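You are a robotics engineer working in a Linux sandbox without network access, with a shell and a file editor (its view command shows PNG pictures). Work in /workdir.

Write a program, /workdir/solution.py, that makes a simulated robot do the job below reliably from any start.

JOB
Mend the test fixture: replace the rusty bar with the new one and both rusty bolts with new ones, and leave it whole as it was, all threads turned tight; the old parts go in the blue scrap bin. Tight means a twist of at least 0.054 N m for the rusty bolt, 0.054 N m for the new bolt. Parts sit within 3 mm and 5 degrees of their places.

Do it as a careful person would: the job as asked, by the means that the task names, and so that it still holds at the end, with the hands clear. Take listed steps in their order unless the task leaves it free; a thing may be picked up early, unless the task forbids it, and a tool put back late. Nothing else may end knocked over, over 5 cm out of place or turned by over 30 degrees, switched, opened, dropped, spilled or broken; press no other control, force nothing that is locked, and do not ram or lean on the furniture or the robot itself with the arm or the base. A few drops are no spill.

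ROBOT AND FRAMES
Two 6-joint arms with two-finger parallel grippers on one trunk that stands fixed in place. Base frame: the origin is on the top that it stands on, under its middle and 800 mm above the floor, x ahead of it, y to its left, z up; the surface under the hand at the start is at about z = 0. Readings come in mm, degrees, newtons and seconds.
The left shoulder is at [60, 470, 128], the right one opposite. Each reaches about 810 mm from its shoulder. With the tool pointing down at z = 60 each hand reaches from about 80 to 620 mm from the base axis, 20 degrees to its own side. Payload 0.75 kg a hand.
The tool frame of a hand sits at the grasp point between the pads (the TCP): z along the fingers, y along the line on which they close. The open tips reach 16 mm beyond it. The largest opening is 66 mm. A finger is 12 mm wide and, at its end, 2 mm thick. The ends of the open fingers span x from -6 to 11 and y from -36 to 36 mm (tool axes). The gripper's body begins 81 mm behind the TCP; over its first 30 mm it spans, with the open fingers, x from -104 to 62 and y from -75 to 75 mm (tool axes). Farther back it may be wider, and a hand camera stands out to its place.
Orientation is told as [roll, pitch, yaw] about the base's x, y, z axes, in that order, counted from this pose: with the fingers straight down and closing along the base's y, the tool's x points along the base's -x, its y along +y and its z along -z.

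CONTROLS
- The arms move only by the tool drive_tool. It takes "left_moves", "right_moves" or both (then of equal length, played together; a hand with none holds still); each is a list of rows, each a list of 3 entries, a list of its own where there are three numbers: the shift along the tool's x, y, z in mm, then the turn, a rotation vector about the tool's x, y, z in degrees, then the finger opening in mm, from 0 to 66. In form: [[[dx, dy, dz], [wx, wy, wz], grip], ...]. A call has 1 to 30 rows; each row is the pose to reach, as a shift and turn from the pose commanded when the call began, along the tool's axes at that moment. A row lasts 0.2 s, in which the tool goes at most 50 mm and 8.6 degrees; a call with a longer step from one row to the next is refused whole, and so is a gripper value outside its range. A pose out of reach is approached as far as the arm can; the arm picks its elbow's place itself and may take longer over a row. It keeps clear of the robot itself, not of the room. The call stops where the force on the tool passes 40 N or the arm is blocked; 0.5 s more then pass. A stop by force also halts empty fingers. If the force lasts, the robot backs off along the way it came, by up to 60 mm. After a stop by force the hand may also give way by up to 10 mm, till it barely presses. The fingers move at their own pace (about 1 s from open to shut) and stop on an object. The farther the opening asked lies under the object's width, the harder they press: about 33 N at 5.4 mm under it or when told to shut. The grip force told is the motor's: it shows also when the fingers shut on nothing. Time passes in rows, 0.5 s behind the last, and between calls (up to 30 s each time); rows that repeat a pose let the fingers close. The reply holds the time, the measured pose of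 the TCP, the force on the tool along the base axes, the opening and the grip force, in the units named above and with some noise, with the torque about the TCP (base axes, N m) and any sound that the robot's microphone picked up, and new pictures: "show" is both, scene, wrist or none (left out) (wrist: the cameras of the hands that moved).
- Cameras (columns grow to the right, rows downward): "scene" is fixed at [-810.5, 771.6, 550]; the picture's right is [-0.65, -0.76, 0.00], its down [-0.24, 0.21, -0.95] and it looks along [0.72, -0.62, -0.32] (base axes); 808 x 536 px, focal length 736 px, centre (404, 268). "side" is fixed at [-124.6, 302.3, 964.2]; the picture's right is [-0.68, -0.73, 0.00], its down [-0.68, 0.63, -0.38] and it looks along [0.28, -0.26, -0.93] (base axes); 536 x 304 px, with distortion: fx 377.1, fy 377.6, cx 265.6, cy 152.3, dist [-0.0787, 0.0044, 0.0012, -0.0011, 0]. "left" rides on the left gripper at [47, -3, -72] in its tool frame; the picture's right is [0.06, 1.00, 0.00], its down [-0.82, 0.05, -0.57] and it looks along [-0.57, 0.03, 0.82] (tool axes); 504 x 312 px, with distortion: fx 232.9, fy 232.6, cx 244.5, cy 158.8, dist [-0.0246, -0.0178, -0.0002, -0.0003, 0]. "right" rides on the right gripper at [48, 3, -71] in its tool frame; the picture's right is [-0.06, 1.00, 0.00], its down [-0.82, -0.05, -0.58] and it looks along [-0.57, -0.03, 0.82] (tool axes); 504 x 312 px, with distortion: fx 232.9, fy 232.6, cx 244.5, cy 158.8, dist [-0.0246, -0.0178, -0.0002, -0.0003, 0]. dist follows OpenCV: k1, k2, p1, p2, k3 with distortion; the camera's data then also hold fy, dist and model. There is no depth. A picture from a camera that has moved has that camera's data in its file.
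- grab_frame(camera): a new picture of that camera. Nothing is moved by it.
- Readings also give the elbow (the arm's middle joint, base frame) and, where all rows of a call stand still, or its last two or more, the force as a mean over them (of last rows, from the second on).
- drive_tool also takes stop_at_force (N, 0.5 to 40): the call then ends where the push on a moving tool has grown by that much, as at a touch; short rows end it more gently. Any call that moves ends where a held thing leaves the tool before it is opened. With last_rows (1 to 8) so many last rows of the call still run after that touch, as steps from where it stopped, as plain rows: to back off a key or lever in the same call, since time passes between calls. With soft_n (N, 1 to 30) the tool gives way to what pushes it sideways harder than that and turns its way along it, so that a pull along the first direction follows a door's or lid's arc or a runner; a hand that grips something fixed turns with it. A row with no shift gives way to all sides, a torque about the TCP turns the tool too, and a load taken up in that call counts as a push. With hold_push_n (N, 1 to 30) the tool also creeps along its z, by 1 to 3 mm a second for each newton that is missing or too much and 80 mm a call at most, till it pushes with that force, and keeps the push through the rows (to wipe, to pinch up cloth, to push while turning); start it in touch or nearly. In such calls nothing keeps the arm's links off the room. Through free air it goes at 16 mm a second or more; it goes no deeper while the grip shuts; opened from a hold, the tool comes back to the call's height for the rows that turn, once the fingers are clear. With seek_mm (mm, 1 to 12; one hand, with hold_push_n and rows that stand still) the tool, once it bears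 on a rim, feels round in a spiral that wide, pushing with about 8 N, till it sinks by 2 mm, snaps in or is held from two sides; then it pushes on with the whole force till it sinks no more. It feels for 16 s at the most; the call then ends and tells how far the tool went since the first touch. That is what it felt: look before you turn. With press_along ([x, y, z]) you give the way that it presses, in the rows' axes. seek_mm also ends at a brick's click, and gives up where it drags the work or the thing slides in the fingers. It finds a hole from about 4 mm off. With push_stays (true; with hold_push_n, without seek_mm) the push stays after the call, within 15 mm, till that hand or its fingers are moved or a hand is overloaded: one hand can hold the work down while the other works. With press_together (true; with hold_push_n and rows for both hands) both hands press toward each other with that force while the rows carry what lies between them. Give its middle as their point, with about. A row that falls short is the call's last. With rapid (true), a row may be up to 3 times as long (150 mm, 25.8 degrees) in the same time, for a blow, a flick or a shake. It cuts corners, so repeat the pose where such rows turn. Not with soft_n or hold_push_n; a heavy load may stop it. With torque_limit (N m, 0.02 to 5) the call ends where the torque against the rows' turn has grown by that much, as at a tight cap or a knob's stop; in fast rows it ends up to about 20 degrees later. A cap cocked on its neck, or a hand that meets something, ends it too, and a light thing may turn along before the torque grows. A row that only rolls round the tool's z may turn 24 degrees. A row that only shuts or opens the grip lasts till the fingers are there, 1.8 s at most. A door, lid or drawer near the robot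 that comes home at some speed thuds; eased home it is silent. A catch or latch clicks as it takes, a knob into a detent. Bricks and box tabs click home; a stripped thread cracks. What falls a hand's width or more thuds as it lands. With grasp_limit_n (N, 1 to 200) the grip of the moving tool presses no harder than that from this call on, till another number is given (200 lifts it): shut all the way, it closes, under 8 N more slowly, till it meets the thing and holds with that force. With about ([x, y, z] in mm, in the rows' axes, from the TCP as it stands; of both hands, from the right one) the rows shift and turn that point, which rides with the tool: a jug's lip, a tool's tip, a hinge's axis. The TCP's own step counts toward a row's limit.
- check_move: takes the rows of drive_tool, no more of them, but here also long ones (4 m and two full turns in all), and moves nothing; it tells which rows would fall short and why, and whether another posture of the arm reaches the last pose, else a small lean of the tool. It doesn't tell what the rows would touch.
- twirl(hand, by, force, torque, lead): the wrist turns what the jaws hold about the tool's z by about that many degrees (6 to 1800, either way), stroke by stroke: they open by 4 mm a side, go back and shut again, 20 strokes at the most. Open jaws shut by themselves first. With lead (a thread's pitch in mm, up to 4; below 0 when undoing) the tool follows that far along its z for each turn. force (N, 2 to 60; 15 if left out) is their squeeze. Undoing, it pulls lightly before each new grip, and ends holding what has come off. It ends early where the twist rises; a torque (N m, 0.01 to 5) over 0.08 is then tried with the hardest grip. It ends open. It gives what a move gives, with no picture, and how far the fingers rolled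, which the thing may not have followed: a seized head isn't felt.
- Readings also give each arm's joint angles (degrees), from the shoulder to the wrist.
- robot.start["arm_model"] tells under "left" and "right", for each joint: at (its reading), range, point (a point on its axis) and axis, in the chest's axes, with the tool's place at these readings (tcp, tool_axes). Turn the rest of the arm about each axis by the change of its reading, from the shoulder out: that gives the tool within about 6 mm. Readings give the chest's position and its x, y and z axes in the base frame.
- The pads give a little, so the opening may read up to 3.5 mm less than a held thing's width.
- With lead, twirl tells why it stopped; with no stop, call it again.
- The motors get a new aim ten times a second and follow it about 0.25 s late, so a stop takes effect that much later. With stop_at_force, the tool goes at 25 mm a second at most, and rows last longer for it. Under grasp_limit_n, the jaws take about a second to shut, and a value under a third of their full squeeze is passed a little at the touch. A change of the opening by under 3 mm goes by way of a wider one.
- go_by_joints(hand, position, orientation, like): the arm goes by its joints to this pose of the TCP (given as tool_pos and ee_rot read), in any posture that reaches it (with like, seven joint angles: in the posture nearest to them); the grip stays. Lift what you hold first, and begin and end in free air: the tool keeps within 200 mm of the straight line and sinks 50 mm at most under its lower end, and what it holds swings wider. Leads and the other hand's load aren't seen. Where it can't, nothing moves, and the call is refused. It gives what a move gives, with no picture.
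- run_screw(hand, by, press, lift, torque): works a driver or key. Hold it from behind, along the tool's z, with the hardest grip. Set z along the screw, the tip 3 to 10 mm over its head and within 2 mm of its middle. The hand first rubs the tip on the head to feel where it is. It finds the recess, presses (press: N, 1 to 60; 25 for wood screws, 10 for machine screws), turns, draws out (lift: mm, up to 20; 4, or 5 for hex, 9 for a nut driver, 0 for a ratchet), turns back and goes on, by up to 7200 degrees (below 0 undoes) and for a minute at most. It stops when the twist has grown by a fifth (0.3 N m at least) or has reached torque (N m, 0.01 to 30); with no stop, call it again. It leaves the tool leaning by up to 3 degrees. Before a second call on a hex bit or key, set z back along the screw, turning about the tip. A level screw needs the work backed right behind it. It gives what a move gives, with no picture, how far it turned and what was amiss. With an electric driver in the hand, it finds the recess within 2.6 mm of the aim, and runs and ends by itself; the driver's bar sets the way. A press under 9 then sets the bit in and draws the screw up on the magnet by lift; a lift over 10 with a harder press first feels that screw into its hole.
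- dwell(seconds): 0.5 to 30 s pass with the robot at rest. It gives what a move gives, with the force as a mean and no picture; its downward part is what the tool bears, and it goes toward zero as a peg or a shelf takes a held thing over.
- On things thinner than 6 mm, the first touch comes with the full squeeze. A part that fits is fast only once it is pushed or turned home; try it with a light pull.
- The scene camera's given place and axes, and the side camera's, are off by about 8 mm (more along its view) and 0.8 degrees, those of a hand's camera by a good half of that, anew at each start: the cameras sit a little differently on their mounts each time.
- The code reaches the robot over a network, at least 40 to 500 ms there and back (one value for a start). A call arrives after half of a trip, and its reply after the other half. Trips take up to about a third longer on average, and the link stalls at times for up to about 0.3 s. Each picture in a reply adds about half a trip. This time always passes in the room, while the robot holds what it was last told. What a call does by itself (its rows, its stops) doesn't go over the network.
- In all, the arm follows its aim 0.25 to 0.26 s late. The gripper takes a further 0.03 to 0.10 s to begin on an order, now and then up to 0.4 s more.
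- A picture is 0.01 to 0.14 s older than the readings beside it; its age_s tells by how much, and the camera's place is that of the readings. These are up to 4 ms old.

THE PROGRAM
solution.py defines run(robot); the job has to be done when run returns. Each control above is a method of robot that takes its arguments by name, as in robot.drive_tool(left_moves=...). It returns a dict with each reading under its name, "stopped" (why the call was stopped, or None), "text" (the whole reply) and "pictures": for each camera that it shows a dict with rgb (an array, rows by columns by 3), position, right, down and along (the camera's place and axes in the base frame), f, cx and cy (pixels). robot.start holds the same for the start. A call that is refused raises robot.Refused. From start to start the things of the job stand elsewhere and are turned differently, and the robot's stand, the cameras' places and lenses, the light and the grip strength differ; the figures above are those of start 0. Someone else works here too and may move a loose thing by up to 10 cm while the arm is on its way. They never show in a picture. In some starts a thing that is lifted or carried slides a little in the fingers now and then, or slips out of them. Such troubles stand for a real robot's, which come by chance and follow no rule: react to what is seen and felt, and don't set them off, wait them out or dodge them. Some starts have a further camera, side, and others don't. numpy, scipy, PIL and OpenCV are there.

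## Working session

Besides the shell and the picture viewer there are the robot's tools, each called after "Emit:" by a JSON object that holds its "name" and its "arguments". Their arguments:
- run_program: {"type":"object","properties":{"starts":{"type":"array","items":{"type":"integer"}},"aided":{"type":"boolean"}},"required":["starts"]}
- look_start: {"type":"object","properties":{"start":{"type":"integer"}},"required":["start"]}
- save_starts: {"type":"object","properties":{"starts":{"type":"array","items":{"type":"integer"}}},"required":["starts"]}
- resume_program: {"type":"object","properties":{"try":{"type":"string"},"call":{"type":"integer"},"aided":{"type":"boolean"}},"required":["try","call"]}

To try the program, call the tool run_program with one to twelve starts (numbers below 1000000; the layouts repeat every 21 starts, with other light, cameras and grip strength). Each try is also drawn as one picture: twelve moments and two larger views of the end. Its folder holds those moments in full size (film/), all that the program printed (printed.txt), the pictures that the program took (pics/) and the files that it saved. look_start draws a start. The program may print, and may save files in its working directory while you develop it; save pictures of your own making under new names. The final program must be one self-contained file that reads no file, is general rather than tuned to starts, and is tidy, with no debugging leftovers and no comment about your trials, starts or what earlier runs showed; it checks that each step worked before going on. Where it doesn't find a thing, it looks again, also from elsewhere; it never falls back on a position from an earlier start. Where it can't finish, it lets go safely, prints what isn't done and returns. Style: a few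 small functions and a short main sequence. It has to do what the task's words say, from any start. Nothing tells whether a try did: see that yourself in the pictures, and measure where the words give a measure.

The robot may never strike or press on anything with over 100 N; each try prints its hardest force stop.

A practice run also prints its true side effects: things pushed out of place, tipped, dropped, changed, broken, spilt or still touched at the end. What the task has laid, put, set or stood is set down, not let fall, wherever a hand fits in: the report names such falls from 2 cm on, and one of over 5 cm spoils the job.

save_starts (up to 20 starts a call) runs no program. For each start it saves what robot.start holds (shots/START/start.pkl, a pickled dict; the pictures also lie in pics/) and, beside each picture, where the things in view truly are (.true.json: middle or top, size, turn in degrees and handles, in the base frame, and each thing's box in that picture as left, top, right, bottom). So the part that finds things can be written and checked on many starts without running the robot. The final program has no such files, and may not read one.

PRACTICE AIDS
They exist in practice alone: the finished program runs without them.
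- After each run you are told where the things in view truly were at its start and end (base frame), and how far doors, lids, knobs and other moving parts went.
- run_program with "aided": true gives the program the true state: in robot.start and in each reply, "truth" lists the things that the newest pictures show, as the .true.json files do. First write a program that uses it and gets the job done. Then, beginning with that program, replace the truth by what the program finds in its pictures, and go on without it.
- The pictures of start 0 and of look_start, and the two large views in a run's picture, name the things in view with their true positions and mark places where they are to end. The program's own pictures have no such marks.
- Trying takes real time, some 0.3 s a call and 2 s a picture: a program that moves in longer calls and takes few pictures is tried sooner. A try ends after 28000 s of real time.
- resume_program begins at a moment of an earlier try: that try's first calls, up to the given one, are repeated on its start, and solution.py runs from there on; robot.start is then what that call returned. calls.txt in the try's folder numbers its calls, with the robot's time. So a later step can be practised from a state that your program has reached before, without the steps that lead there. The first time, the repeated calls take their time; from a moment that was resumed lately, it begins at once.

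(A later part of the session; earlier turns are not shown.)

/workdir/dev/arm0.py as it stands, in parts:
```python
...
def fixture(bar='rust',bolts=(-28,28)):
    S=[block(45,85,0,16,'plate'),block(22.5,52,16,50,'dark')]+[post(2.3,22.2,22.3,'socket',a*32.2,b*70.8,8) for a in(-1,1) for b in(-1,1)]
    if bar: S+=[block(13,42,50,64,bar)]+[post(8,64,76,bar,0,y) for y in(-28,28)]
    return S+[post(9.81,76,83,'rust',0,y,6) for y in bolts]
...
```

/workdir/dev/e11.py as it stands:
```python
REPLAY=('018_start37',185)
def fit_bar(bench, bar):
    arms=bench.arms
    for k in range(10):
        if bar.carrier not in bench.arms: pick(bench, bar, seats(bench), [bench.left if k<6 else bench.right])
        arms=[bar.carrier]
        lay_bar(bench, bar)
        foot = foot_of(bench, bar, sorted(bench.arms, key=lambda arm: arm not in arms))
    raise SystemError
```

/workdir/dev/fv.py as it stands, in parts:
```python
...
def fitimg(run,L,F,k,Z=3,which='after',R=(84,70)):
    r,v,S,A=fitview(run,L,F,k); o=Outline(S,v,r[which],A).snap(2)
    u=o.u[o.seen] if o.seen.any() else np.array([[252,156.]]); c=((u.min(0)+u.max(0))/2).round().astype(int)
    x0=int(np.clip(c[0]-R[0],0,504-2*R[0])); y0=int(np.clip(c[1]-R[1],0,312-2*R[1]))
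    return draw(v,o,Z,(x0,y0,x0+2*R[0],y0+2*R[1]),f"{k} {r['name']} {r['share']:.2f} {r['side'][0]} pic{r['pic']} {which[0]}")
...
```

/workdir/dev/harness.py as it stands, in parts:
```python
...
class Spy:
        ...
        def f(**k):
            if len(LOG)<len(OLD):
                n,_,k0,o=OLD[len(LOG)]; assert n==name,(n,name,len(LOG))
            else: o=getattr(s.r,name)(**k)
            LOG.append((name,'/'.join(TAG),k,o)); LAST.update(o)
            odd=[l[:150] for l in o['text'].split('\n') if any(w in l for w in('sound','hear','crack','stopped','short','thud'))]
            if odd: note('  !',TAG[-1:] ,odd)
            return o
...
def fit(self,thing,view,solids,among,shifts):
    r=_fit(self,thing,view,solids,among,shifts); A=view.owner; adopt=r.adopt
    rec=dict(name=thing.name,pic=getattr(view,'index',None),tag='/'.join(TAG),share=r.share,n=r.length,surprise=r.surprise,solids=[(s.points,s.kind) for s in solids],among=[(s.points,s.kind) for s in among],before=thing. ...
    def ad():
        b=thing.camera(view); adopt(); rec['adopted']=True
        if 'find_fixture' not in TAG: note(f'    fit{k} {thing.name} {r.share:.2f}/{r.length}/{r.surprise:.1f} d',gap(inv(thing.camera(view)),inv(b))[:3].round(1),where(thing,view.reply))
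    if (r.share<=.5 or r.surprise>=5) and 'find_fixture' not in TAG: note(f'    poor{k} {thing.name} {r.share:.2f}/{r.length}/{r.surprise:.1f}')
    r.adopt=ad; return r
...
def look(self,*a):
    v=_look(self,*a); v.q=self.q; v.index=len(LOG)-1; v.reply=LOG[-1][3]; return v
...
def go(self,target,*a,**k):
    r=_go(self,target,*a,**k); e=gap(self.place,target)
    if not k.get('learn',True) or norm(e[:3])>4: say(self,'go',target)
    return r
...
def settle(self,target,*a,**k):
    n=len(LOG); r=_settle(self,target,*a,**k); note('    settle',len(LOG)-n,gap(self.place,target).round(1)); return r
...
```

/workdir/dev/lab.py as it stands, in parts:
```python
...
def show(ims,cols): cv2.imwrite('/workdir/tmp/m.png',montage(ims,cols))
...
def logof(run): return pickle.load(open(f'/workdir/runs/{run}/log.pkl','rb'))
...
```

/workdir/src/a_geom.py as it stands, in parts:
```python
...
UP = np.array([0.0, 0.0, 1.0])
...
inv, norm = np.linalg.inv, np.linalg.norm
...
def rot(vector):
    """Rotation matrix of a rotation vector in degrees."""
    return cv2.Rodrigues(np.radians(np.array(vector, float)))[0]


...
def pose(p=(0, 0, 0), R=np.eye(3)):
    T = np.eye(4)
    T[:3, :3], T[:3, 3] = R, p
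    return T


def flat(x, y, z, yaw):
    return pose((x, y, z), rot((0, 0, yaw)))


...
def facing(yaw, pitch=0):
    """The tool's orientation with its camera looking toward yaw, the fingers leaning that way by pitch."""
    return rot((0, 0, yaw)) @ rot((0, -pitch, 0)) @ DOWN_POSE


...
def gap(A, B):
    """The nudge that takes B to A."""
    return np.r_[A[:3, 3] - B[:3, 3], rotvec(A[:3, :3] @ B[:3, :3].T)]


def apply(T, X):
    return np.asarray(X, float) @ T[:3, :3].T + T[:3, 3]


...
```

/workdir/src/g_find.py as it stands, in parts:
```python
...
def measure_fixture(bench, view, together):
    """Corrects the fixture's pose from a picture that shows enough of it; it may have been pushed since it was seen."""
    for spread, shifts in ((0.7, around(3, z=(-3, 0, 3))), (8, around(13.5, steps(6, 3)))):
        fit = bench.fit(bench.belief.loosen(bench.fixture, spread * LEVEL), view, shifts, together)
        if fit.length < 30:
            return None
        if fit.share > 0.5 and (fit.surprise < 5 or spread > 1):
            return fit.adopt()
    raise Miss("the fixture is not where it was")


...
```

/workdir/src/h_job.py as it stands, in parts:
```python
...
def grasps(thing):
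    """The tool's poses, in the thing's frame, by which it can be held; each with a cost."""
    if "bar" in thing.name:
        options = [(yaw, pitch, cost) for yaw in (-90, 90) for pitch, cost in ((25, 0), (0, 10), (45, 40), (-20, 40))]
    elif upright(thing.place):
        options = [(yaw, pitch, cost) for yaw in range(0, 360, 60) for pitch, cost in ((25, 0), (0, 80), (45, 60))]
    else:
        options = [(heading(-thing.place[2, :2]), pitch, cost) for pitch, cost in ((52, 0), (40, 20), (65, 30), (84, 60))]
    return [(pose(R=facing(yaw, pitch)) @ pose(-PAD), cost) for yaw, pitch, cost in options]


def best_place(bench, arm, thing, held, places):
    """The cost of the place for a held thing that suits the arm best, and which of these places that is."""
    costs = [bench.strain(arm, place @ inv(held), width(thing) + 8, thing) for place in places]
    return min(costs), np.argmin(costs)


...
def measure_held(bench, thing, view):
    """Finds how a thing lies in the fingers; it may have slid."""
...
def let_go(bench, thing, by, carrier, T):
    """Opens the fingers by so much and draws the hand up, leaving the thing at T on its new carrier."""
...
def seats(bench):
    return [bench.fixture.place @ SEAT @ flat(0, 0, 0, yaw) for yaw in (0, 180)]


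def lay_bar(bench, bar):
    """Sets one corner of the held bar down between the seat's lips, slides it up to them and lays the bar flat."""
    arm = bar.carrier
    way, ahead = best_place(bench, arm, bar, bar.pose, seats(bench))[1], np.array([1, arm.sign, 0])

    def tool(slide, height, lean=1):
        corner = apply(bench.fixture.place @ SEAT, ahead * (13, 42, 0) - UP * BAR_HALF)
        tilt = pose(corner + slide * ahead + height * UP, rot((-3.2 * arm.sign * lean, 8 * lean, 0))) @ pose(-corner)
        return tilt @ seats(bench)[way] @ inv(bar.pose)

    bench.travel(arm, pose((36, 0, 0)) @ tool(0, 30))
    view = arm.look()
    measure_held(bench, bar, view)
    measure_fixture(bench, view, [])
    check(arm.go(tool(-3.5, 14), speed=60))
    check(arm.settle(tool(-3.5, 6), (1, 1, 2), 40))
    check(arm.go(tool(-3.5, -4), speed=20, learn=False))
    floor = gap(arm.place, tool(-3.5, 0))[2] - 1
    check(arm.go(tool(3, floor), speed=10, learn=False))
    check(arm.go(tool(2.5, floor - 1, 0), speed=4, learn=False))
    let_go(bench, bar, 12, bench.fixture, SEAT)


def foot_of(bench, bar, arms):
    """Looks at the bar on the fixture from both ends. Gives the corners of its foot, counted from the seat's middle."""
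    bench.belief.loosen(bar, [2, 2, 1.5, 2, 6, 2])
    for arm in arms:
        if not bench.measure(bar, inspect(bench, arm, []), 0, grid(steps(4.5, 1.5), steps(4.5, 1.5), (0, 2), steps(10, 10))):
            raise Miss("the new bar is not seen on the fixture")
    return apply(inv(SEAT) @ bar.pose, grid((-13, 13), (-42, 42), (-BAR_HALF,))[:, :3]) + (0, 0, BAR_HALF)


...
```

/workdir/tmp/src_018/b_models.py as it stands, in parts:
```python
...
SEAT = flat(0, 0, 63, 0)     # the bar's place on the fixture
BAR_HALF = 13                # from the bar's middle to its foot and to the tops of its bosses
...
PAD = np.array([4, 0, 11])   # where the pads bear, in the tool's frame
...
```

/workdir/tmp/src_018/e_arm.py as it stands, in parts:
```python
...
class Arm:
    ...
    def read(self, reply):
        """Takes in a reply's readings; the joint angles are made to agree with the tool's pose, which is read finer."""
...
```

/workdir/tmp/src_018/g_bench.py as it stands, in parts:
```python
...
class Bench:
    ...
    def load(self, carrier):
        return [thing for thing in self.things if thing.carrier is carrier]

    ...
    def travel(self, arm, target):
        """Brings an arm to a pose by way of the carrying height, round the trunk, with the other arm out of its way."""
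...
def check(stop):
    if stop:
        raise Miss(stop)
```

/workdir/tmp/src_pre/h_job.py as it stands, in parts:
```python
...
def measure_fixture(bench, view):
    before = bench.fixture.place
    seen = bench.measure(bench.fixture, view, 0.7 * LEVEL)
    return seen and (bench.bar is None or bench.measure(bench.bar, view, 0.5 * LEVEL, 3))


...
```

```bash
cd /workdir && python - <<'EOF'
def sub(path, old, new, count=1):
    s=open(path).read()
    assert old in s, (path, old)
    open(path,'w').write(s.replace(old,new,count))
sub('src/g_find.py','if fit.length < 30:','if fit.length < 14:')
sub('src/h_job.py','-3.2 * arm.sign * lean','-2.7 * arm.sign * lean')
sub('src/h_job.py','pose((36, 0, 0)) @ tool(0, 30))','pose((38, 20 * arm.sign, 0)) @ tool(0, 30))')
sub('src/h_job.py','''    floor = gap(arm.place, tool(-3.5, 0))[2] - 1
    check(arm.go(tool(3, floor), speed=10, learn=False))
    check(arm.go(tool(2.5, floor - 1, 0), speed=4, learn=False))
''','''    floor = gap(arm.place, tool(-3.5, 0))[2]
    check(arm.go(tool(-3.5, floor + 1), learn=False))
    check(arm.go(tool(4, floor + 1), speed=10, learn=False))
    check(arm.go(tool(3, floor - 1, 0), speed=4, learn=False))
''')
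EOF
sed -i 's/k<6/k<9/; s/range(10)/range(11)/' dev/e11.py; python dev/mk.py dev/e11.py
```

```text
(no output)
```

Emit:
{"name": "resume_program", "arguments": {"try": "018_start37", "call": 185, "aided": true}}

```text
start 37: the program ran to its end; ended at 1012 s after 321 calls; force stops 0; side effects: none; picture: runs/021_start37/film.png
truly, at the start (base frame, mm): new bar middle [100.0, 283.0, 13.0], turned -118.0 degrees; new bolt middle [225.0, 30.0, 20.0], turned 165.0 degrees; new bolt middle [229.0, 155.0, 20.0], turned 92.0 degrees; rusty bar middle [120.0, -70.0, 63.0], turned -90.0 degrees; rusty bolt middle [120.0, -42.0, 63.0], turned -90.0 degrees; rusty bolt middle [120.0, -98.0, 63.0], turned -90.0 degrees; blue scrap bin top [94.0, -278.0, 3.0], turned -117.0 degrees; fixture leaflet middle [385.0, 139.0, 133.0], turned -93.0 degrees; parts bin middle [432.0, -211.0, 38.0], turned -92.0 degrees; vise release button middle [515.0, -73.0, 48.0], slid to -0.0 (shut 0.0, open 6.0); test fixture middle [120.0, -70.0, 27.0], turned -90.0 degrees; vise handle middle [564.0, -186.0, 47.0], turned to 0.0 degrees (shut 0.0, open 360.0); long bolt middle [555.0, 24.0, 89.0], turned -90.0 degrees; blue scrap bin middle [93.0, -278.0, 38.0], turned -117.0 degrees; test block middle [563.0, 41.0, 43.0], turned -90.0 degrees; vise jaw middle [564.0, -4.0, 33.0], slid to 61.6 (shut 0.0, open 97.0)
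truly, at the end (base frame, mm): new bar middle [121.0, -70.0, 63.0], turned -90.0 degrees; new bolt middle [225.0, 30.0, 20.0], turned 165.0 degrees; new bolt middle [229.0, 155.0, 20.0], turned 92.0 degrees; rusty bar middle [97.0, -282.0, 16.0], turned -27.0 degrees; rusty bolt middle [45.0, -285.0, 23.0], turned 153.0 degrees; rusty bolt middle [71.0, -233.0, 23.0], turned -27.0 degrees; blue scrap bin top [94.0, -278.0, 3.0], turned -117.0 degrees; test fixture middle [120.0, -70.0, 27.0], turned -90.0 degrees; blue scrap bin middle [93.0, -278.0, 38.0], turned -117.0 degrees; spares board middle [105.0, 118.0, 12.0], turned -97.0 degrees; fixture leaflet middle [385.0, 139.0, 133.0], turned -93.0 degrees; parts bin middle [432.0, -211.0, 38.0], turned -92.0 degrees; vise release button middle [515.0, -73.0, 48.0], slid to -0.0 (shut 0.0, open 6.0)
truly, parts that move: vise release button slides from 0 (shut) to 6 (open) mm: -0 at the start, -0 to -0 on the way, -0 at the end; vise handle turns from 0 (shut) to 360 (open) degrees: 0 at the start, 0 to 0 on the way, 0 at the end; vise jaw slides from 0 (shut) to 97 (open) mm: 61.6 at the start, 61.6 to 61.6 on the way, 61.6 at the end
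CRASH t recent call last):
  File "solution.py", line 1487, in run
    try: main(spy)
         ~~~~^^^^^
  File "solution.py", line 1390, in run
    while job and persist(bench, *job[0][1:]):
                  ~~~~~~~^^^^^^^^^^^^^^^^^^^^
  File "solution.py", line 1358, in persist
    step(bench, *args)
    ~~~~^^^^^^^^^^^^^^
  File "solution.py", line 1500, in fit_bar
    raise SystemError
SystemError
```

```bash
cd /workdir; sed -n '/> lay_bar/,$p' runs/021_start37/out.txt | awk '/> lay_bar/{p=1} /> inspect/{p=0} p||/foot|PRINT/' | grep -v "op 3[78]\|settle\|lay_bar" | cut -c17-150 | sed 's/Tz.*//; s/d \[.*rel/rel/; s/\[(\[120.0, -70.0, 27.0.*//'
```

```text
fit34 new bar 0.69/107/1.2 rel [ 5.1 -0.2  9.7] 0.1 T([161.0, -50.0, 85.0], -90.0, 9
fit35 test fixture 0.89/61/2.2 d [-0.5 -0.7 -2.4] at [119.2 -71.3  -0. ] 0 0.0 T([120.0, -70.0, 27.0], -90.0, 0)
go [-0.2 -1.5  6.1 -0.6  0.   0. ] F [-0.1 -6.5  2.7] 
go [-0.1 -1.  -0.7  0.   0.   0.3] F [ 1.2 -9.8 -0.3] 
go [-4.4 -3.2 -1.1 -0.6  0.3 -0.3] F [  1.1 -17.1   0.5] 
go [-2.5 -2.   1.3 -0.6  0.4 -0.2] F [-1.3  5.5 -5.5] 
foot [ 0.5 -0.4 -0.1] [-0.5  0.3 -0.5  0.3] [([120.0, -70.0, 63.0], -90.0, 0)] 
fit42 new bar 0.81/92/0.9 rel [ 4.3 -0.2 12.5] 24.5 T([161.0, -46.0, 93.0], -89.0, 9)
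fit43 test fixture 0.89/61/2.0 d [-0.6 -0.5  2.5] at [118.1 -71.   -0. ] 1 0.0 T([120.0, -70.0, 27.0], -90.0, 0)
go [-0.8 -1.6  5.1 -0.7  0.  -0.1] F [-0.8  3.6 -0.5] 
go [-0.7 -0.5 -0.8 -0.1 -0.1  0.1] F [ 0.3 -4.5 -2.4] 
go [-7.2 -2.4  1.6 -0.5 -0.2 -0.8] F [-1.2 -4.4 -5. ] 
go [-3.  -2.6  5.6 -0.6  0.2 -0.1] F [ 0.6 -4.   1.1] 
foot [-1.4 -1.1  3.2] [5.9 2.9 3.5 0.5] [([120.0, -70.0, 66.0], -90.0, 7)] 
fit50 new bar 0.77/96/1.1 rel [ 3.3 -0.1 11.5] 24.5 T([160.0, -47.0, 95.0], -90.0, 10
fit51 test fixture 0.88/55/2.2 d [-0.8 -1.3  2.7] at [118.4 -71.6  -0. ] 0 0.0 T([120.0, -70.0, 27.0], -90.0, 0)
go [-0.8 -1.7  6.1 -0.9 -0.1 -0.1] F [-0.7  1.1  0.4] 
go [-0.7 -0.2 -0.3 -0.2  0.  -0.1] F [ 0.6 -2.5 -1.9] 
go [-5.4 -3.2  0.5 -0.7  0.2 -0.4] F [-0.7 -4.2 -6.4] 
go [-1.2 -2.   1.5 -0.3 -0.1 -0.3] F [ 0.3 -2.1 -1.8] 
foot [ 0.2 -0.3  0. ] [-0.1 -0.1  0.2  0.1] [([120.0, -70.0, 63.0], -90.0, 0)] 
fit58 new bar 0.75/90/1.0 rel [ 5.  -0.2 11.4] 25.4 T([162.0, -48.0, 91.0], -90.0, 9)
fit59 test fixture 0.90/62/1.4 d [-1.3  0.3  1.1] at [118.3 -71.2  -0. ] 1 0.0 T([120.0, -70.0, 27.0], -90.0, 0)
go [-0.4 -2.   4.7 -0.6  0.1 -0.1] F [ 0.  -2.6 -0.6] 
go [ 0.7 -0.4  1.2 -0.2 -0.1  0.2] F [ 0.8 -1.9 -2.1] 
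go [-4.4 -2.9  1.8 -0.7 -0.2 -0.6] F [ 0.1 -3.8 -5. ] 
go [-1.9 -1.4  2.6 -0.5  0.  -0.3] F [ 0.3 -1.4 -4.1] 
foot [-0.  -0.4 -0. ] [-0.4  0.1 -0.1  0.4] [([120.0, -70.0, 63.0], -90.0, 0)] 
fit66 new bar 0.75/97/1.0 rel [ 3.5 -0.2 11. ] 24.8 T([160.0, -47.0, 92.0], -89.0, 9)
fit67 test fixture 0.85/58/1.8 d [-1.1  0.1  2.1] at [118.1 -71.6  -0. ] 1 0.0 T([120.0, -70.0, 27.0], -90.0, 0)
go [ 0.4 -3.4  4.8 -0.7  0.  -0. ] F [ 1.3 -5.5  2.4] 
go [ 0.3  0.2 -0.8  0.  -0.2 -0.2] F [-0.5  4.2 -4.1] 
go [-3.  -3.2  1.7 -0.4  0.  -0.3] F [ 0.3 -8.6 -2.9] 
go [-0.9 -1.7  4.8 -0.5 -0.2 -0.3] F [-0.2 -2.  -3.7] 
foot [ 1.  -0.3  1.3] [-0.1 -0.6  3.3  2.7] [([120.0, -70.0, 65.0], -90.0, 9)] 
fit74 new bar 0.64/111/1.5 rel [ 4.5 -0.3  8.5] -0.0 T([161.0, -49.0, 95.0], -89.0, 7)
fit75 test fixture 0.90/38/1.3 d [-0.1 -1.   1.9] at [119.3 -71.6  -0. ] 0 0.0 T([120.0, -70.0, 27.0], -90.0, 0)
go [-0.1 -1.4  6.2 -0.7 -0.   0.3] F [ 1.3 -9.3  6.6] 
go [ 0.5 -0.4  0.9 -0.1 -0.1  0. ] F [ 1.1 -6.4 -1.6] 
go [-5.2 -3.3  0.  -0.9  0.1 -0.7] F [  0.7 -13.1  -3.3] 
go [-3.1 -2.4  4.5 -0.8  0.1 -0.2] F [-1.   3.5 -2.8] 
foot [ 0.1 -0.5  0. ] [-0.6  0.3 -0.3  0.6] [([120.0, -70.0, 63.0], -90.0, 0)] 
fit82 new bar 0.73/93/1.1 rel [ 3.9 -0.2 10.5] 24.3 T([162.0, -48.0, 96.0], -90.0, 8)
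fit83 test fixture 0.89/59/2.0 d [-2.1 -0.1  2.1] at [118.5 -71.3  -0. ] 0 0.0 T([120.0, -70.0, 27.0], -90.0, 0)
go [-1.5  2.5 -3.2  0.4  0.4  0.1] F [-1.2  2.7 -5.2] 
go [ 0.5 -1.1  5.6 -0.4 -0.   0.3] F [ 0.4  0.1 -0.5] 
go [ 0.8 -2.1  2.1 -0.4 -0.2  0.2] F [ 1.5 -5.6 -0.8] 
go [-4.4 -3.2  1.2 -0.6 -0.4 -0.7] F [-0.8 -3.1 -5.3] 
go [-0.8 -1.9  2.8 -0.3  0.1 -0.1] F [-0.3 -1.2 -4. ] 
foot [ 0.1 -0.9 -0. ] [-0.5  0.4 -0.4  0.4] [([120.0, -70.0, 63.0], -90.0, 0)] 
fit90 new bar 0.73/93/1.0 rel [ 4.2 -0.2 10.3] 25.0 T([159.0, -46.0, 94.0], -90.0, 8)
fit91 test fixture 0.81/53/2.6 d [-2.3 -0.4  3.4] at [118.3 -71.3  -0. ] 0 0.0 T([120.0, -70.0, 27.0], -90.0, 0)
go [-0.1 -0.9  6.4 -0.7  0.2  0.1] F [-0.8  5.6 -1.9] 
go [ 0.1 -0.1  0.4 -0.1 -0.  -0.1] F [ 0.  -0.8 -2.9] 
go [-5.2 -3.1  1.  -0.9  0.  -0.6] F [ 0.6 -9.4 -5.8] 
go [-0.4 -1.6  2.8 -0.5  0.1 -0. ] F [-0.5 -1.6 -4. ] 
foot [ 0.2 -1.   0.4] [-0.3  0.8  0.1  1.1] [([120.0, -70.0, 63.0], -90.0, 0)] 
fit98 new bar 0.76/96/0.6 rel [ 3.6 -0.2 10.6] 25.3 T([161.0, -47.0, 94.0], -89.0, 8)
fit99 test fixture 0.84/55/2.7 d [-2.9  0.4  3.4] at [118.4 -71.4  -0. ] 0 0.0 T([120.0, -70.0, 27.0], -90.0, 0)
go [ 0.  -1.7  6.1 -0.7 -0.1  0.1] F [-0.2  4.6 -0.8] 
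go [ 0.7 -0.5 -0.1  0.  -0.2  0.1] F [ 0.4 -1.9 -3.7] 
go [-6.5 -3.5  0.  -0.5 -0.1 -0.5] F [-0.1 -7.7 -5.4] 
go [-0.2 -2.1  3.  -0.6 -0.1  0.2] F [ 0.7 -7.2 -1.9] 
foot [ 0.7 -1.1  0.2] [-1.7  1.2 -0.9  2. ] [([120.0, -70.0, 63.0], -89.0, 0)] 
fit107 new bar 0.81/109/1.6 rel [ 5.2 -0.1 11.3] -0.2 T([161.0, -89.0, 96.0], -90.0, 
fit108 test fixture 0.89/58/3.2 d [-0.9 -1.2  0.8] at [115.9 -70.3  -0. ] -2 0.0 T([120.0, -70.0, 27.0], -90.0, 0)
go [-0.3  1.4  5.5  0.2  0.  -0. ] F [0.3 0.6 4.2] 
go [-0.2 -1.1 -1.2 -0.4  0.1  0. ] F [0.5 3.8 0.7] 
go [-4.3  1.8 -0.3  0.   0.2  0.2] F [-1.1  2.8 -4.1] 
go [-2.8  0.6  0.6 -0.1  0.3  0. ] F [-1.1  2.9 -0.3] 
foot [ 0.3 -1.2  0.2] [-0.2  0.4 -0.1  0.5] [([120.0, -70.0, 63.0], -90.0, 0)] 
fit115 new bar 0.78/121/0.3 rel [ 4.  -0.  11.4] -0.7 T([161.0, -91.0, 98.0], -90.0, 
fit116 test fixture 0.91/57/1.1 d [-0.5  0.6  1.1] at [115.8 -70.9  -0. ] -2 0.0 T([120.0, -70.0, 27.0], -90.0, 0)
go [-0.2  1.   4.6  0.3  0.2 -0.1] F [0.5 0.  3.8] 
go [ 0.1  0.1 -0.9  0.1  0.1  0. ] F [ 0.9  3.9 -2.6] 
go [-4.2  2.1 -0.8  0.3  0.2  0.2] F [-0.2  8.6 -0.5] 
go [-2.6  0.9  0.8 -0.   0.5  0.1] F [-1.1  4.8  0.2] 
foot [ 0.2 -1.2  0.3] [0.5 0.4 0.2 0. ] [([121.0, -70.0, 63.0], -90.0, 0)] 
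```

```bash
cd /workdir && python - <<'EOF'
s=open('src/h_job.py').read()
a=s.index('def lay_bar'); b=s.index('def foot_of')
s=s[:a]+'''def lay_bar(bench, bar):
    """Sets one corner of the held bar down between the seat's lips, slides it up to them and lays the bar flat.

    The slide is told to go on beyond the lips, farthest in the way in which the arm gives most."""
    arm = bar.carrier
    way, ahead = best_place(bench, arm, bar, bar.pose, seats(bench))[1], np.array([1, arm.sign, 1])

    def tool(*shift, lean=1):
        corner = apply(bench.fixture.place @ SEAT, ahead * (13, 42, -BAR_HALF))
        tilt = pose(corner + ahead * shift, rot(np.array([-2.7 * arm.sign, 8, 0]) * lean)) @ pose(-corner)
        return tilt @ seats(bench)[way] @ inv(bar.pose)

    bench.travel(arm, tool(38, 20, 30))
    view = arm.look()
    measure_held(bench, bar, view)
    measure_fixture(bench, view, [])
    check(arm.go(tool(-3, -3, 14), speed=60))
    check(arm.settle(tool(-3, -3, 6), (1, 1, 2), 40))
    check(arm.go(tool(-3, -3, -4), speed=20, learn=False))
    floor = gap(arm.place, tool(0, 0, 0))[2]
    check(arm.go(tool(-3, -3, floor + 0.5), learn=False))
    check(arm.go(tool(8, 3.5, floor + 0.3), speed=12, learn=False))
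    check(arm.go(tool(4, 2.5, floor - 1.5, lean=0), speed=4, learn=False))
    let_go(bench, bar, 14, bench.fixture, SEAT)


'''+s[b:]
s=s.replace('''    return [(pose(R=facing(yaw, pitch)) @ pose(-PAD), cost) for yaw, pitch, cost in options]''',
'''    return [(pose(UP * 1.5 * ("bar" in thing.name and pitch > 0), facing(yaw, pitch)) @ pose(-PAD), cost) for yaw, pitch, cost in options]''')
open('src/h_job.py','w').write(s)
EOF
grep "located\|poor\|plan" runs/018_start34/out.txt | cut -c1-150; echo; sed -n '/> scrap rusty bolt/,/> fit_bar/p' runs/018_start35/out.txt | grep -A7 "> take" | cut -c1-150
```

```text
  45.1   22     located scrap bin at [ 120.5 -134.5    0. ] -97 0.0 T([121.0, -134.0, 38.0], -96.0, 0)
  45.1   22     located new bar at [ 65. 233.  21.] 162 0.0 T([65.0, 230.0, 21.0], -107.0, 0)
  45.1   22     located new bolt at [227.  105.5  37.5] 0 0.0 T([227.0, 104.0, 20.0], 27.0, 0)
  45.1   22     located new bolt at [132.5 330.5  45.5] 30 0.0 T([136.0, 310.0, 7.0], 34.0, 84)
 373.4  156     poor26 scrap bin 0.48/98/2.0
 387.6  163     plan right 90 0
 431.7  186     plan left -108 0
 444.1  191     plan left -107 2
 496.8  219     poor39 test fixture 0.34/145/2.0
 496.8  219     plan left -60 25
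 509.5  223     plan left -63 25
 551.6  247     plan left -90 25
 559.7  251     poor51 new bolt 0.41/39/1.4
 603.3  275     located new bolt at [167.  267.5   8.6] -23 96.0 T([136.0, 310.0, 7.0], 34.0, 84)
 603.3  275     plan left -23 12
 630.8  279     poor70 new bolt 0.32/58/2.1
 676.6  303     located new bolt at [147.5 303.5   8.6] -53 96.0 T([136.0, 310.0, 7.0], 34.0, 84)
 676.6  303     plan left -53 31
 706.0  307     poor89 new bolt 0.42/53/2.1
 751.2  331     located new bolt at [131.  278.    8.6] 165 96.0 T([136.0, 310.0, 7.0], 34.0, 84)
 751.2  331     plan left 165 44
 785.7  336     poor108 new bolt 0.25/52/2.2
 832.9  360     located new bolt at [126.5 189.5  37.5] 37 0.0 T([136.0, 310.0, 7.0], 34.0, 84)
 832.9  360     plan left -83 25
 864.5  364     poor127 new bolt 0.25/47/2.8
 909.3  388     located new bolt at [135.5 239.   37.5] 22 0.0 T([136.0, 310.0, 7.0], 34.0, 84)
 909.3  388     plan left -98 25
 940.3  392     poor146 new bolt 0.28/47/4.1
 984.6  416     located new bolt at [126.5 327.5   8.6] 120 96.0 T([136.0, 310.0, 7.0], 34.0, 84)

 178.5   77 > take right rusty bolt 50
 182.3   79     go [-0.  -0.5  0.   0.1  0.   0.2] F [0.4 3.6 0.3] Tz 0.01 op 16.1
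 185.1   81     fit22 scrap bin 0.52/86/2.0 d [-5.1 -0.3  1.6] at [  97.2 -255.5   -0. ] -82 0.0 T([104.0, -259.0, 38.0], -82.0, 0)
 185.1   81     fit23 rusty bolt 0.89/20/3.0 d [-0.2 -3.   2.8] at [ 210.8 -261.8  174.8] 90 2.9 rel [ 4.9 -0.1 15.1] -0.9 T([214.0, -261.0, 163.0], -
 185.1   81 > set_down rusty bolt scrap bin
 191.0   83     go [ 0.8  3.6  5.2  0.9 -0.   0. ] F [ 0.1  0.1 11.5] Tz 0.03 op 16.1
 192.9   84     go [ 0.5  0.   0.4  0.2  0.  -0.2] F [ 0.7 -0.6 -2.9] Tz -0.04 op 16.1
 195.5   86     go [-0.1  0.3  0.2  0.1 -0.   0.1] F [ 0.1  3.1 -0.6] Tz 0.05 op 22.8
--
 314.1  146 > take right rusty bolt 50
 317.8  148     go [ 0.  -0.3 -0.5 -0.1  0.  -0.1] F [-0.9 -2.2 -2.5] Tz 0.02 op 15.8
 321.0  150     fit26 scrap bin 0.53/98/2.8 d [-1.5  5.7  9.8] at [  98.  -254.1   -0. ] -84 0.0 T([101.0, -252.0, 38.0], -84.0, 0)
 321.0  150     fit27 rusty bolt 0.88/21/2.2 d [ 0.  -1.6  2.9] at [ 212.  -261.2  182. ] 90 1.6 rel [ 3.6  0.  14.3] -0.9 T([212.0, -257.0, 163.0], -
 321.0  150 > set_down rusty bolt scrap bin
 326.9  152     go [ 0.9 -0.4  0.6  0.2 -0.2  0. ] F [ 1.2  1.  -0.8] Tz 0.0 op 15.8
 328.8  153     go [0.3 0.2 1.5 0.2 0.1 0.1] F [0.4 0.7 4.4] Tz 0.05 op 15.8
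 331.4  155     go [-0.3 -0.  -0.   0.1 -0.   0.5] F [-1.3  0.9 -0.6] Tz 0.0 op 22.9
--
 343.0  164 > take right rusty bar 35
 346.2  166     go [-0.5 -0.7 -4.4 -0.6  0.2  0.2] F [ 0.6  3.5 -2.8] Tz 0.01 op 25.7
 350.8  169     fit30 scrap bin 0.54/85/1.8 d [-3.9  0.6  3.4] at [ 101.5 -250.1   -0. ] -84 0.0 T([101.0, -252.0, 38.0], -84.0, 0)
 350.8  169     fit31 rusty bar 0.82/119/0.5 d [ 0.  -0.7 -0. ] at [ 212.5 -255.1  181.9] -0 0.9 rel [ 4.8  0.  11.8] -0.0 T([211.0, -253.0, 178.0], -
 350.8  169 > set_down rusty bar scrap bin
 359.6  172     go [ 0.1 -2.5  0.6 -0.2 -0.  -0. ] F [-1.3 -4.4 -3.9] Tz 0.01 op 25.7
 361.4  173     go [ 0.2 -0.6  2.8  0.2 -0.1  0.1] F [-1.1 -4.  10.4] Tz 0.05 op 25.7
 364.0  175     go [-0.1 -0.5  1.   0.3 -0.1 -0.1] F [-0.7 -1.9 -1.2] Tz -0.01 op 32.7
```

```bash
cd /workdir/dev && grep -h "fit.* scrap bin" ../runs/01[68]_*/out.txt | cut -c17-140; python - <<'EOF'
from fv import *
ims=[]
for run,ks in (('018_start35',(22,26)),('018_start34',(22,26))):
    st,L=logof(run); F=pickle.load(open(f'/workdir/runs/{run}/fits.pkl','rb'))
    ks=[k for k,f in enumerate(F) if f['name']=='scrap bin'][:2]
    ims+=[fitimg(run,L,F,k,2,'after',(126,110)) for k in ks]
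show(ims,2)
EOF
```

```text
fit44 scrap bin 0.56/102/1.0 d [-3.5 -2.  -0.9] at [ 111.4 -267.    -0. ] -82 0.0 T([104.0, -259.0, 38.0], -82.0, 0)
fit49 scrap bin 0.48/93/0.5 d [-1.9  0.6  0.6] at [ 112.1 -266.7   -0. ] -82 0.0 T([104.0, -259.0, 38.0], -82.0, 0)
fit54 scrap bin 0.50/100/2.4 d [ 0.1 -0.3  2.1] at [ 109.5 -265.8   -0. ] -82 0.1 T([104.0, -259.0, 38.0], -82.0, 0)
fit23 scrap bin 0.62/98/2.4 d [-2.4 -3.1  0.2] at [ 126.1 -293.5   -2. ] -118 0.1 T([125.0, -296.0, 38.0], -119.0, 0)
fit28 scrap bin 0.63/98/2.1 d [-3.2 -1.1  0.5] at [ 126.4 -293.3   -2. ] -118 0.1 T([125.0, -296.0, 38.0], -119.0, 0)
fit33 scrap bin 0.64/98/1.5 d [-1.9  0.6  0.5] at [ 127.  -294.2   -2. ] -119 0.3 T([125.0, -296.0, 38.0], -119.0, 0)
fit23 scrap bin 0.60/131/1.9 d [-2.4 -1.4  0.8] at [  89.7 -281.    -2. ] -118 0.0 T([93.0, -278.0, 38.0], -117.0, 0)
fit28 scrap bin 0.60/131/1.8 d [-2.8 -0.   1.4] at [  90.  -280.6   -2. ] -117 0.1 T([93.0, -278.0, 38.0], -117.0, 0)
fit33 scrap bin 0.60/128/1.0 d [-1.6 -0.2  0.1] at [  91.3 -280.9   -2. ] -117 0.2 T([93.0, -278.0, 38.0], -117.0, 0)
fit23 scrap bin 0.53/103/3.7 d [-2.2 -1.7 -0.4] at [  95.8 -243.2   -2. ] -103 0.1 T([98.0, -241.0, 38.0], -103.0, 0)
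fit28 scrap bin 0.56/104/2.5 d [-5.1  3.2  0.3] at [  97.6 -244.4   -2. ] -104 0.2 T([98.0, -241.0, 38.0], -103.0, 0)
fit33 scrap bin 0.59/99/2.3 d [-3.7  2.5  0.4] at [  99.7 -243.1   -2. ] -104 0.4 T([98.0, -241.0, 38.0], -103.0, 0)
fit22 scrap bin 0.48/82/2.6 d [-1.4 -0.8 -0.7] at [  42.3 -290.1    0. ] -95 0.0 T([49.0, -290.0, 38.0], -95.0, 0)
fit26 scrap bin 0.46/95/2.9 d [ 0.1 -7.6  3.1] at [  41.  -291.1   -0. ] -95 0.0 T([49.0, -290.0, 38.0], -95.0, 0)
fit30 scrap bin 0.50/81/2.5 d [-5.8  3.   5.3] at [  43.3 -289.9   -0. ] -95 0.0 T([49.0, -290.0, 38.0], -95.0, 0)
fit22 scrap bin 0.60/121/2.6 d [ 1.3 -1.7  0.1] at [ 112.  -135.7   -0. ] -97 0.0 T([121.0, -134.0, 38.0], -96.0, 0)
fit26 scrap bin 0.48/98/2.0 d [-1.8  1.1  7. ] at [ 111.6 -132.7   -0. ] -96 0.0 T([121.0, -134.0, 38.0], -96.0, 0)
fit30 scrap bin 0.54/97/3.5 d [-7.8 -2.   4.8] at [ 112.2 -129.8   -0. ] -96 0.0 T([121.0, -134.0, 38.0], -96.0, 0)
fit22 scrap bin 0.52/86/2.0 d [-5.1 -0.3  1.6] at [  97.2 -255.5   -0. ] -82 0.0 T([104.0, -259.0, 38.0], -82.0, 0)
fit26 scrap bin 0.53/98/2.8 d [-1.5  5.7  9.8] at [  98.  -254.1   -0. ] -84 0.0 T([101.0, -252.0, 38.0], -84.0, 0)
fit30 scrap bin 0.54/85/1.8 d [-3.9  0.6  3.4] at [ 101.5 -250.1   -0. ] -84 0.0 T([101.0, -252.0, 38.0], -84.0, 0)
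fit22 scrap bin 0.59/101/2.4 d [ 0.5 -1.6  1.1] at [  86.5 -280.9   -0. ] -118 0.0 T([93.0, -278.0, 38.0], -117.0, 0)
fit26 scrap bin 0.63/99/0.9 d [-0.8  2.9 -0.1] at [  88.3 -280.1    0. ] -118 0.0 T([93.0, -278.0, 38.0], -117.0, 0)
fit30 scrap bin 0.58/102/1.7 d [-4.3  0.1 -0.2] at [  89.  -280.2    0. ] -118 0.0 T([93.0, -278.0, 38.0], -117.0, 0)
```

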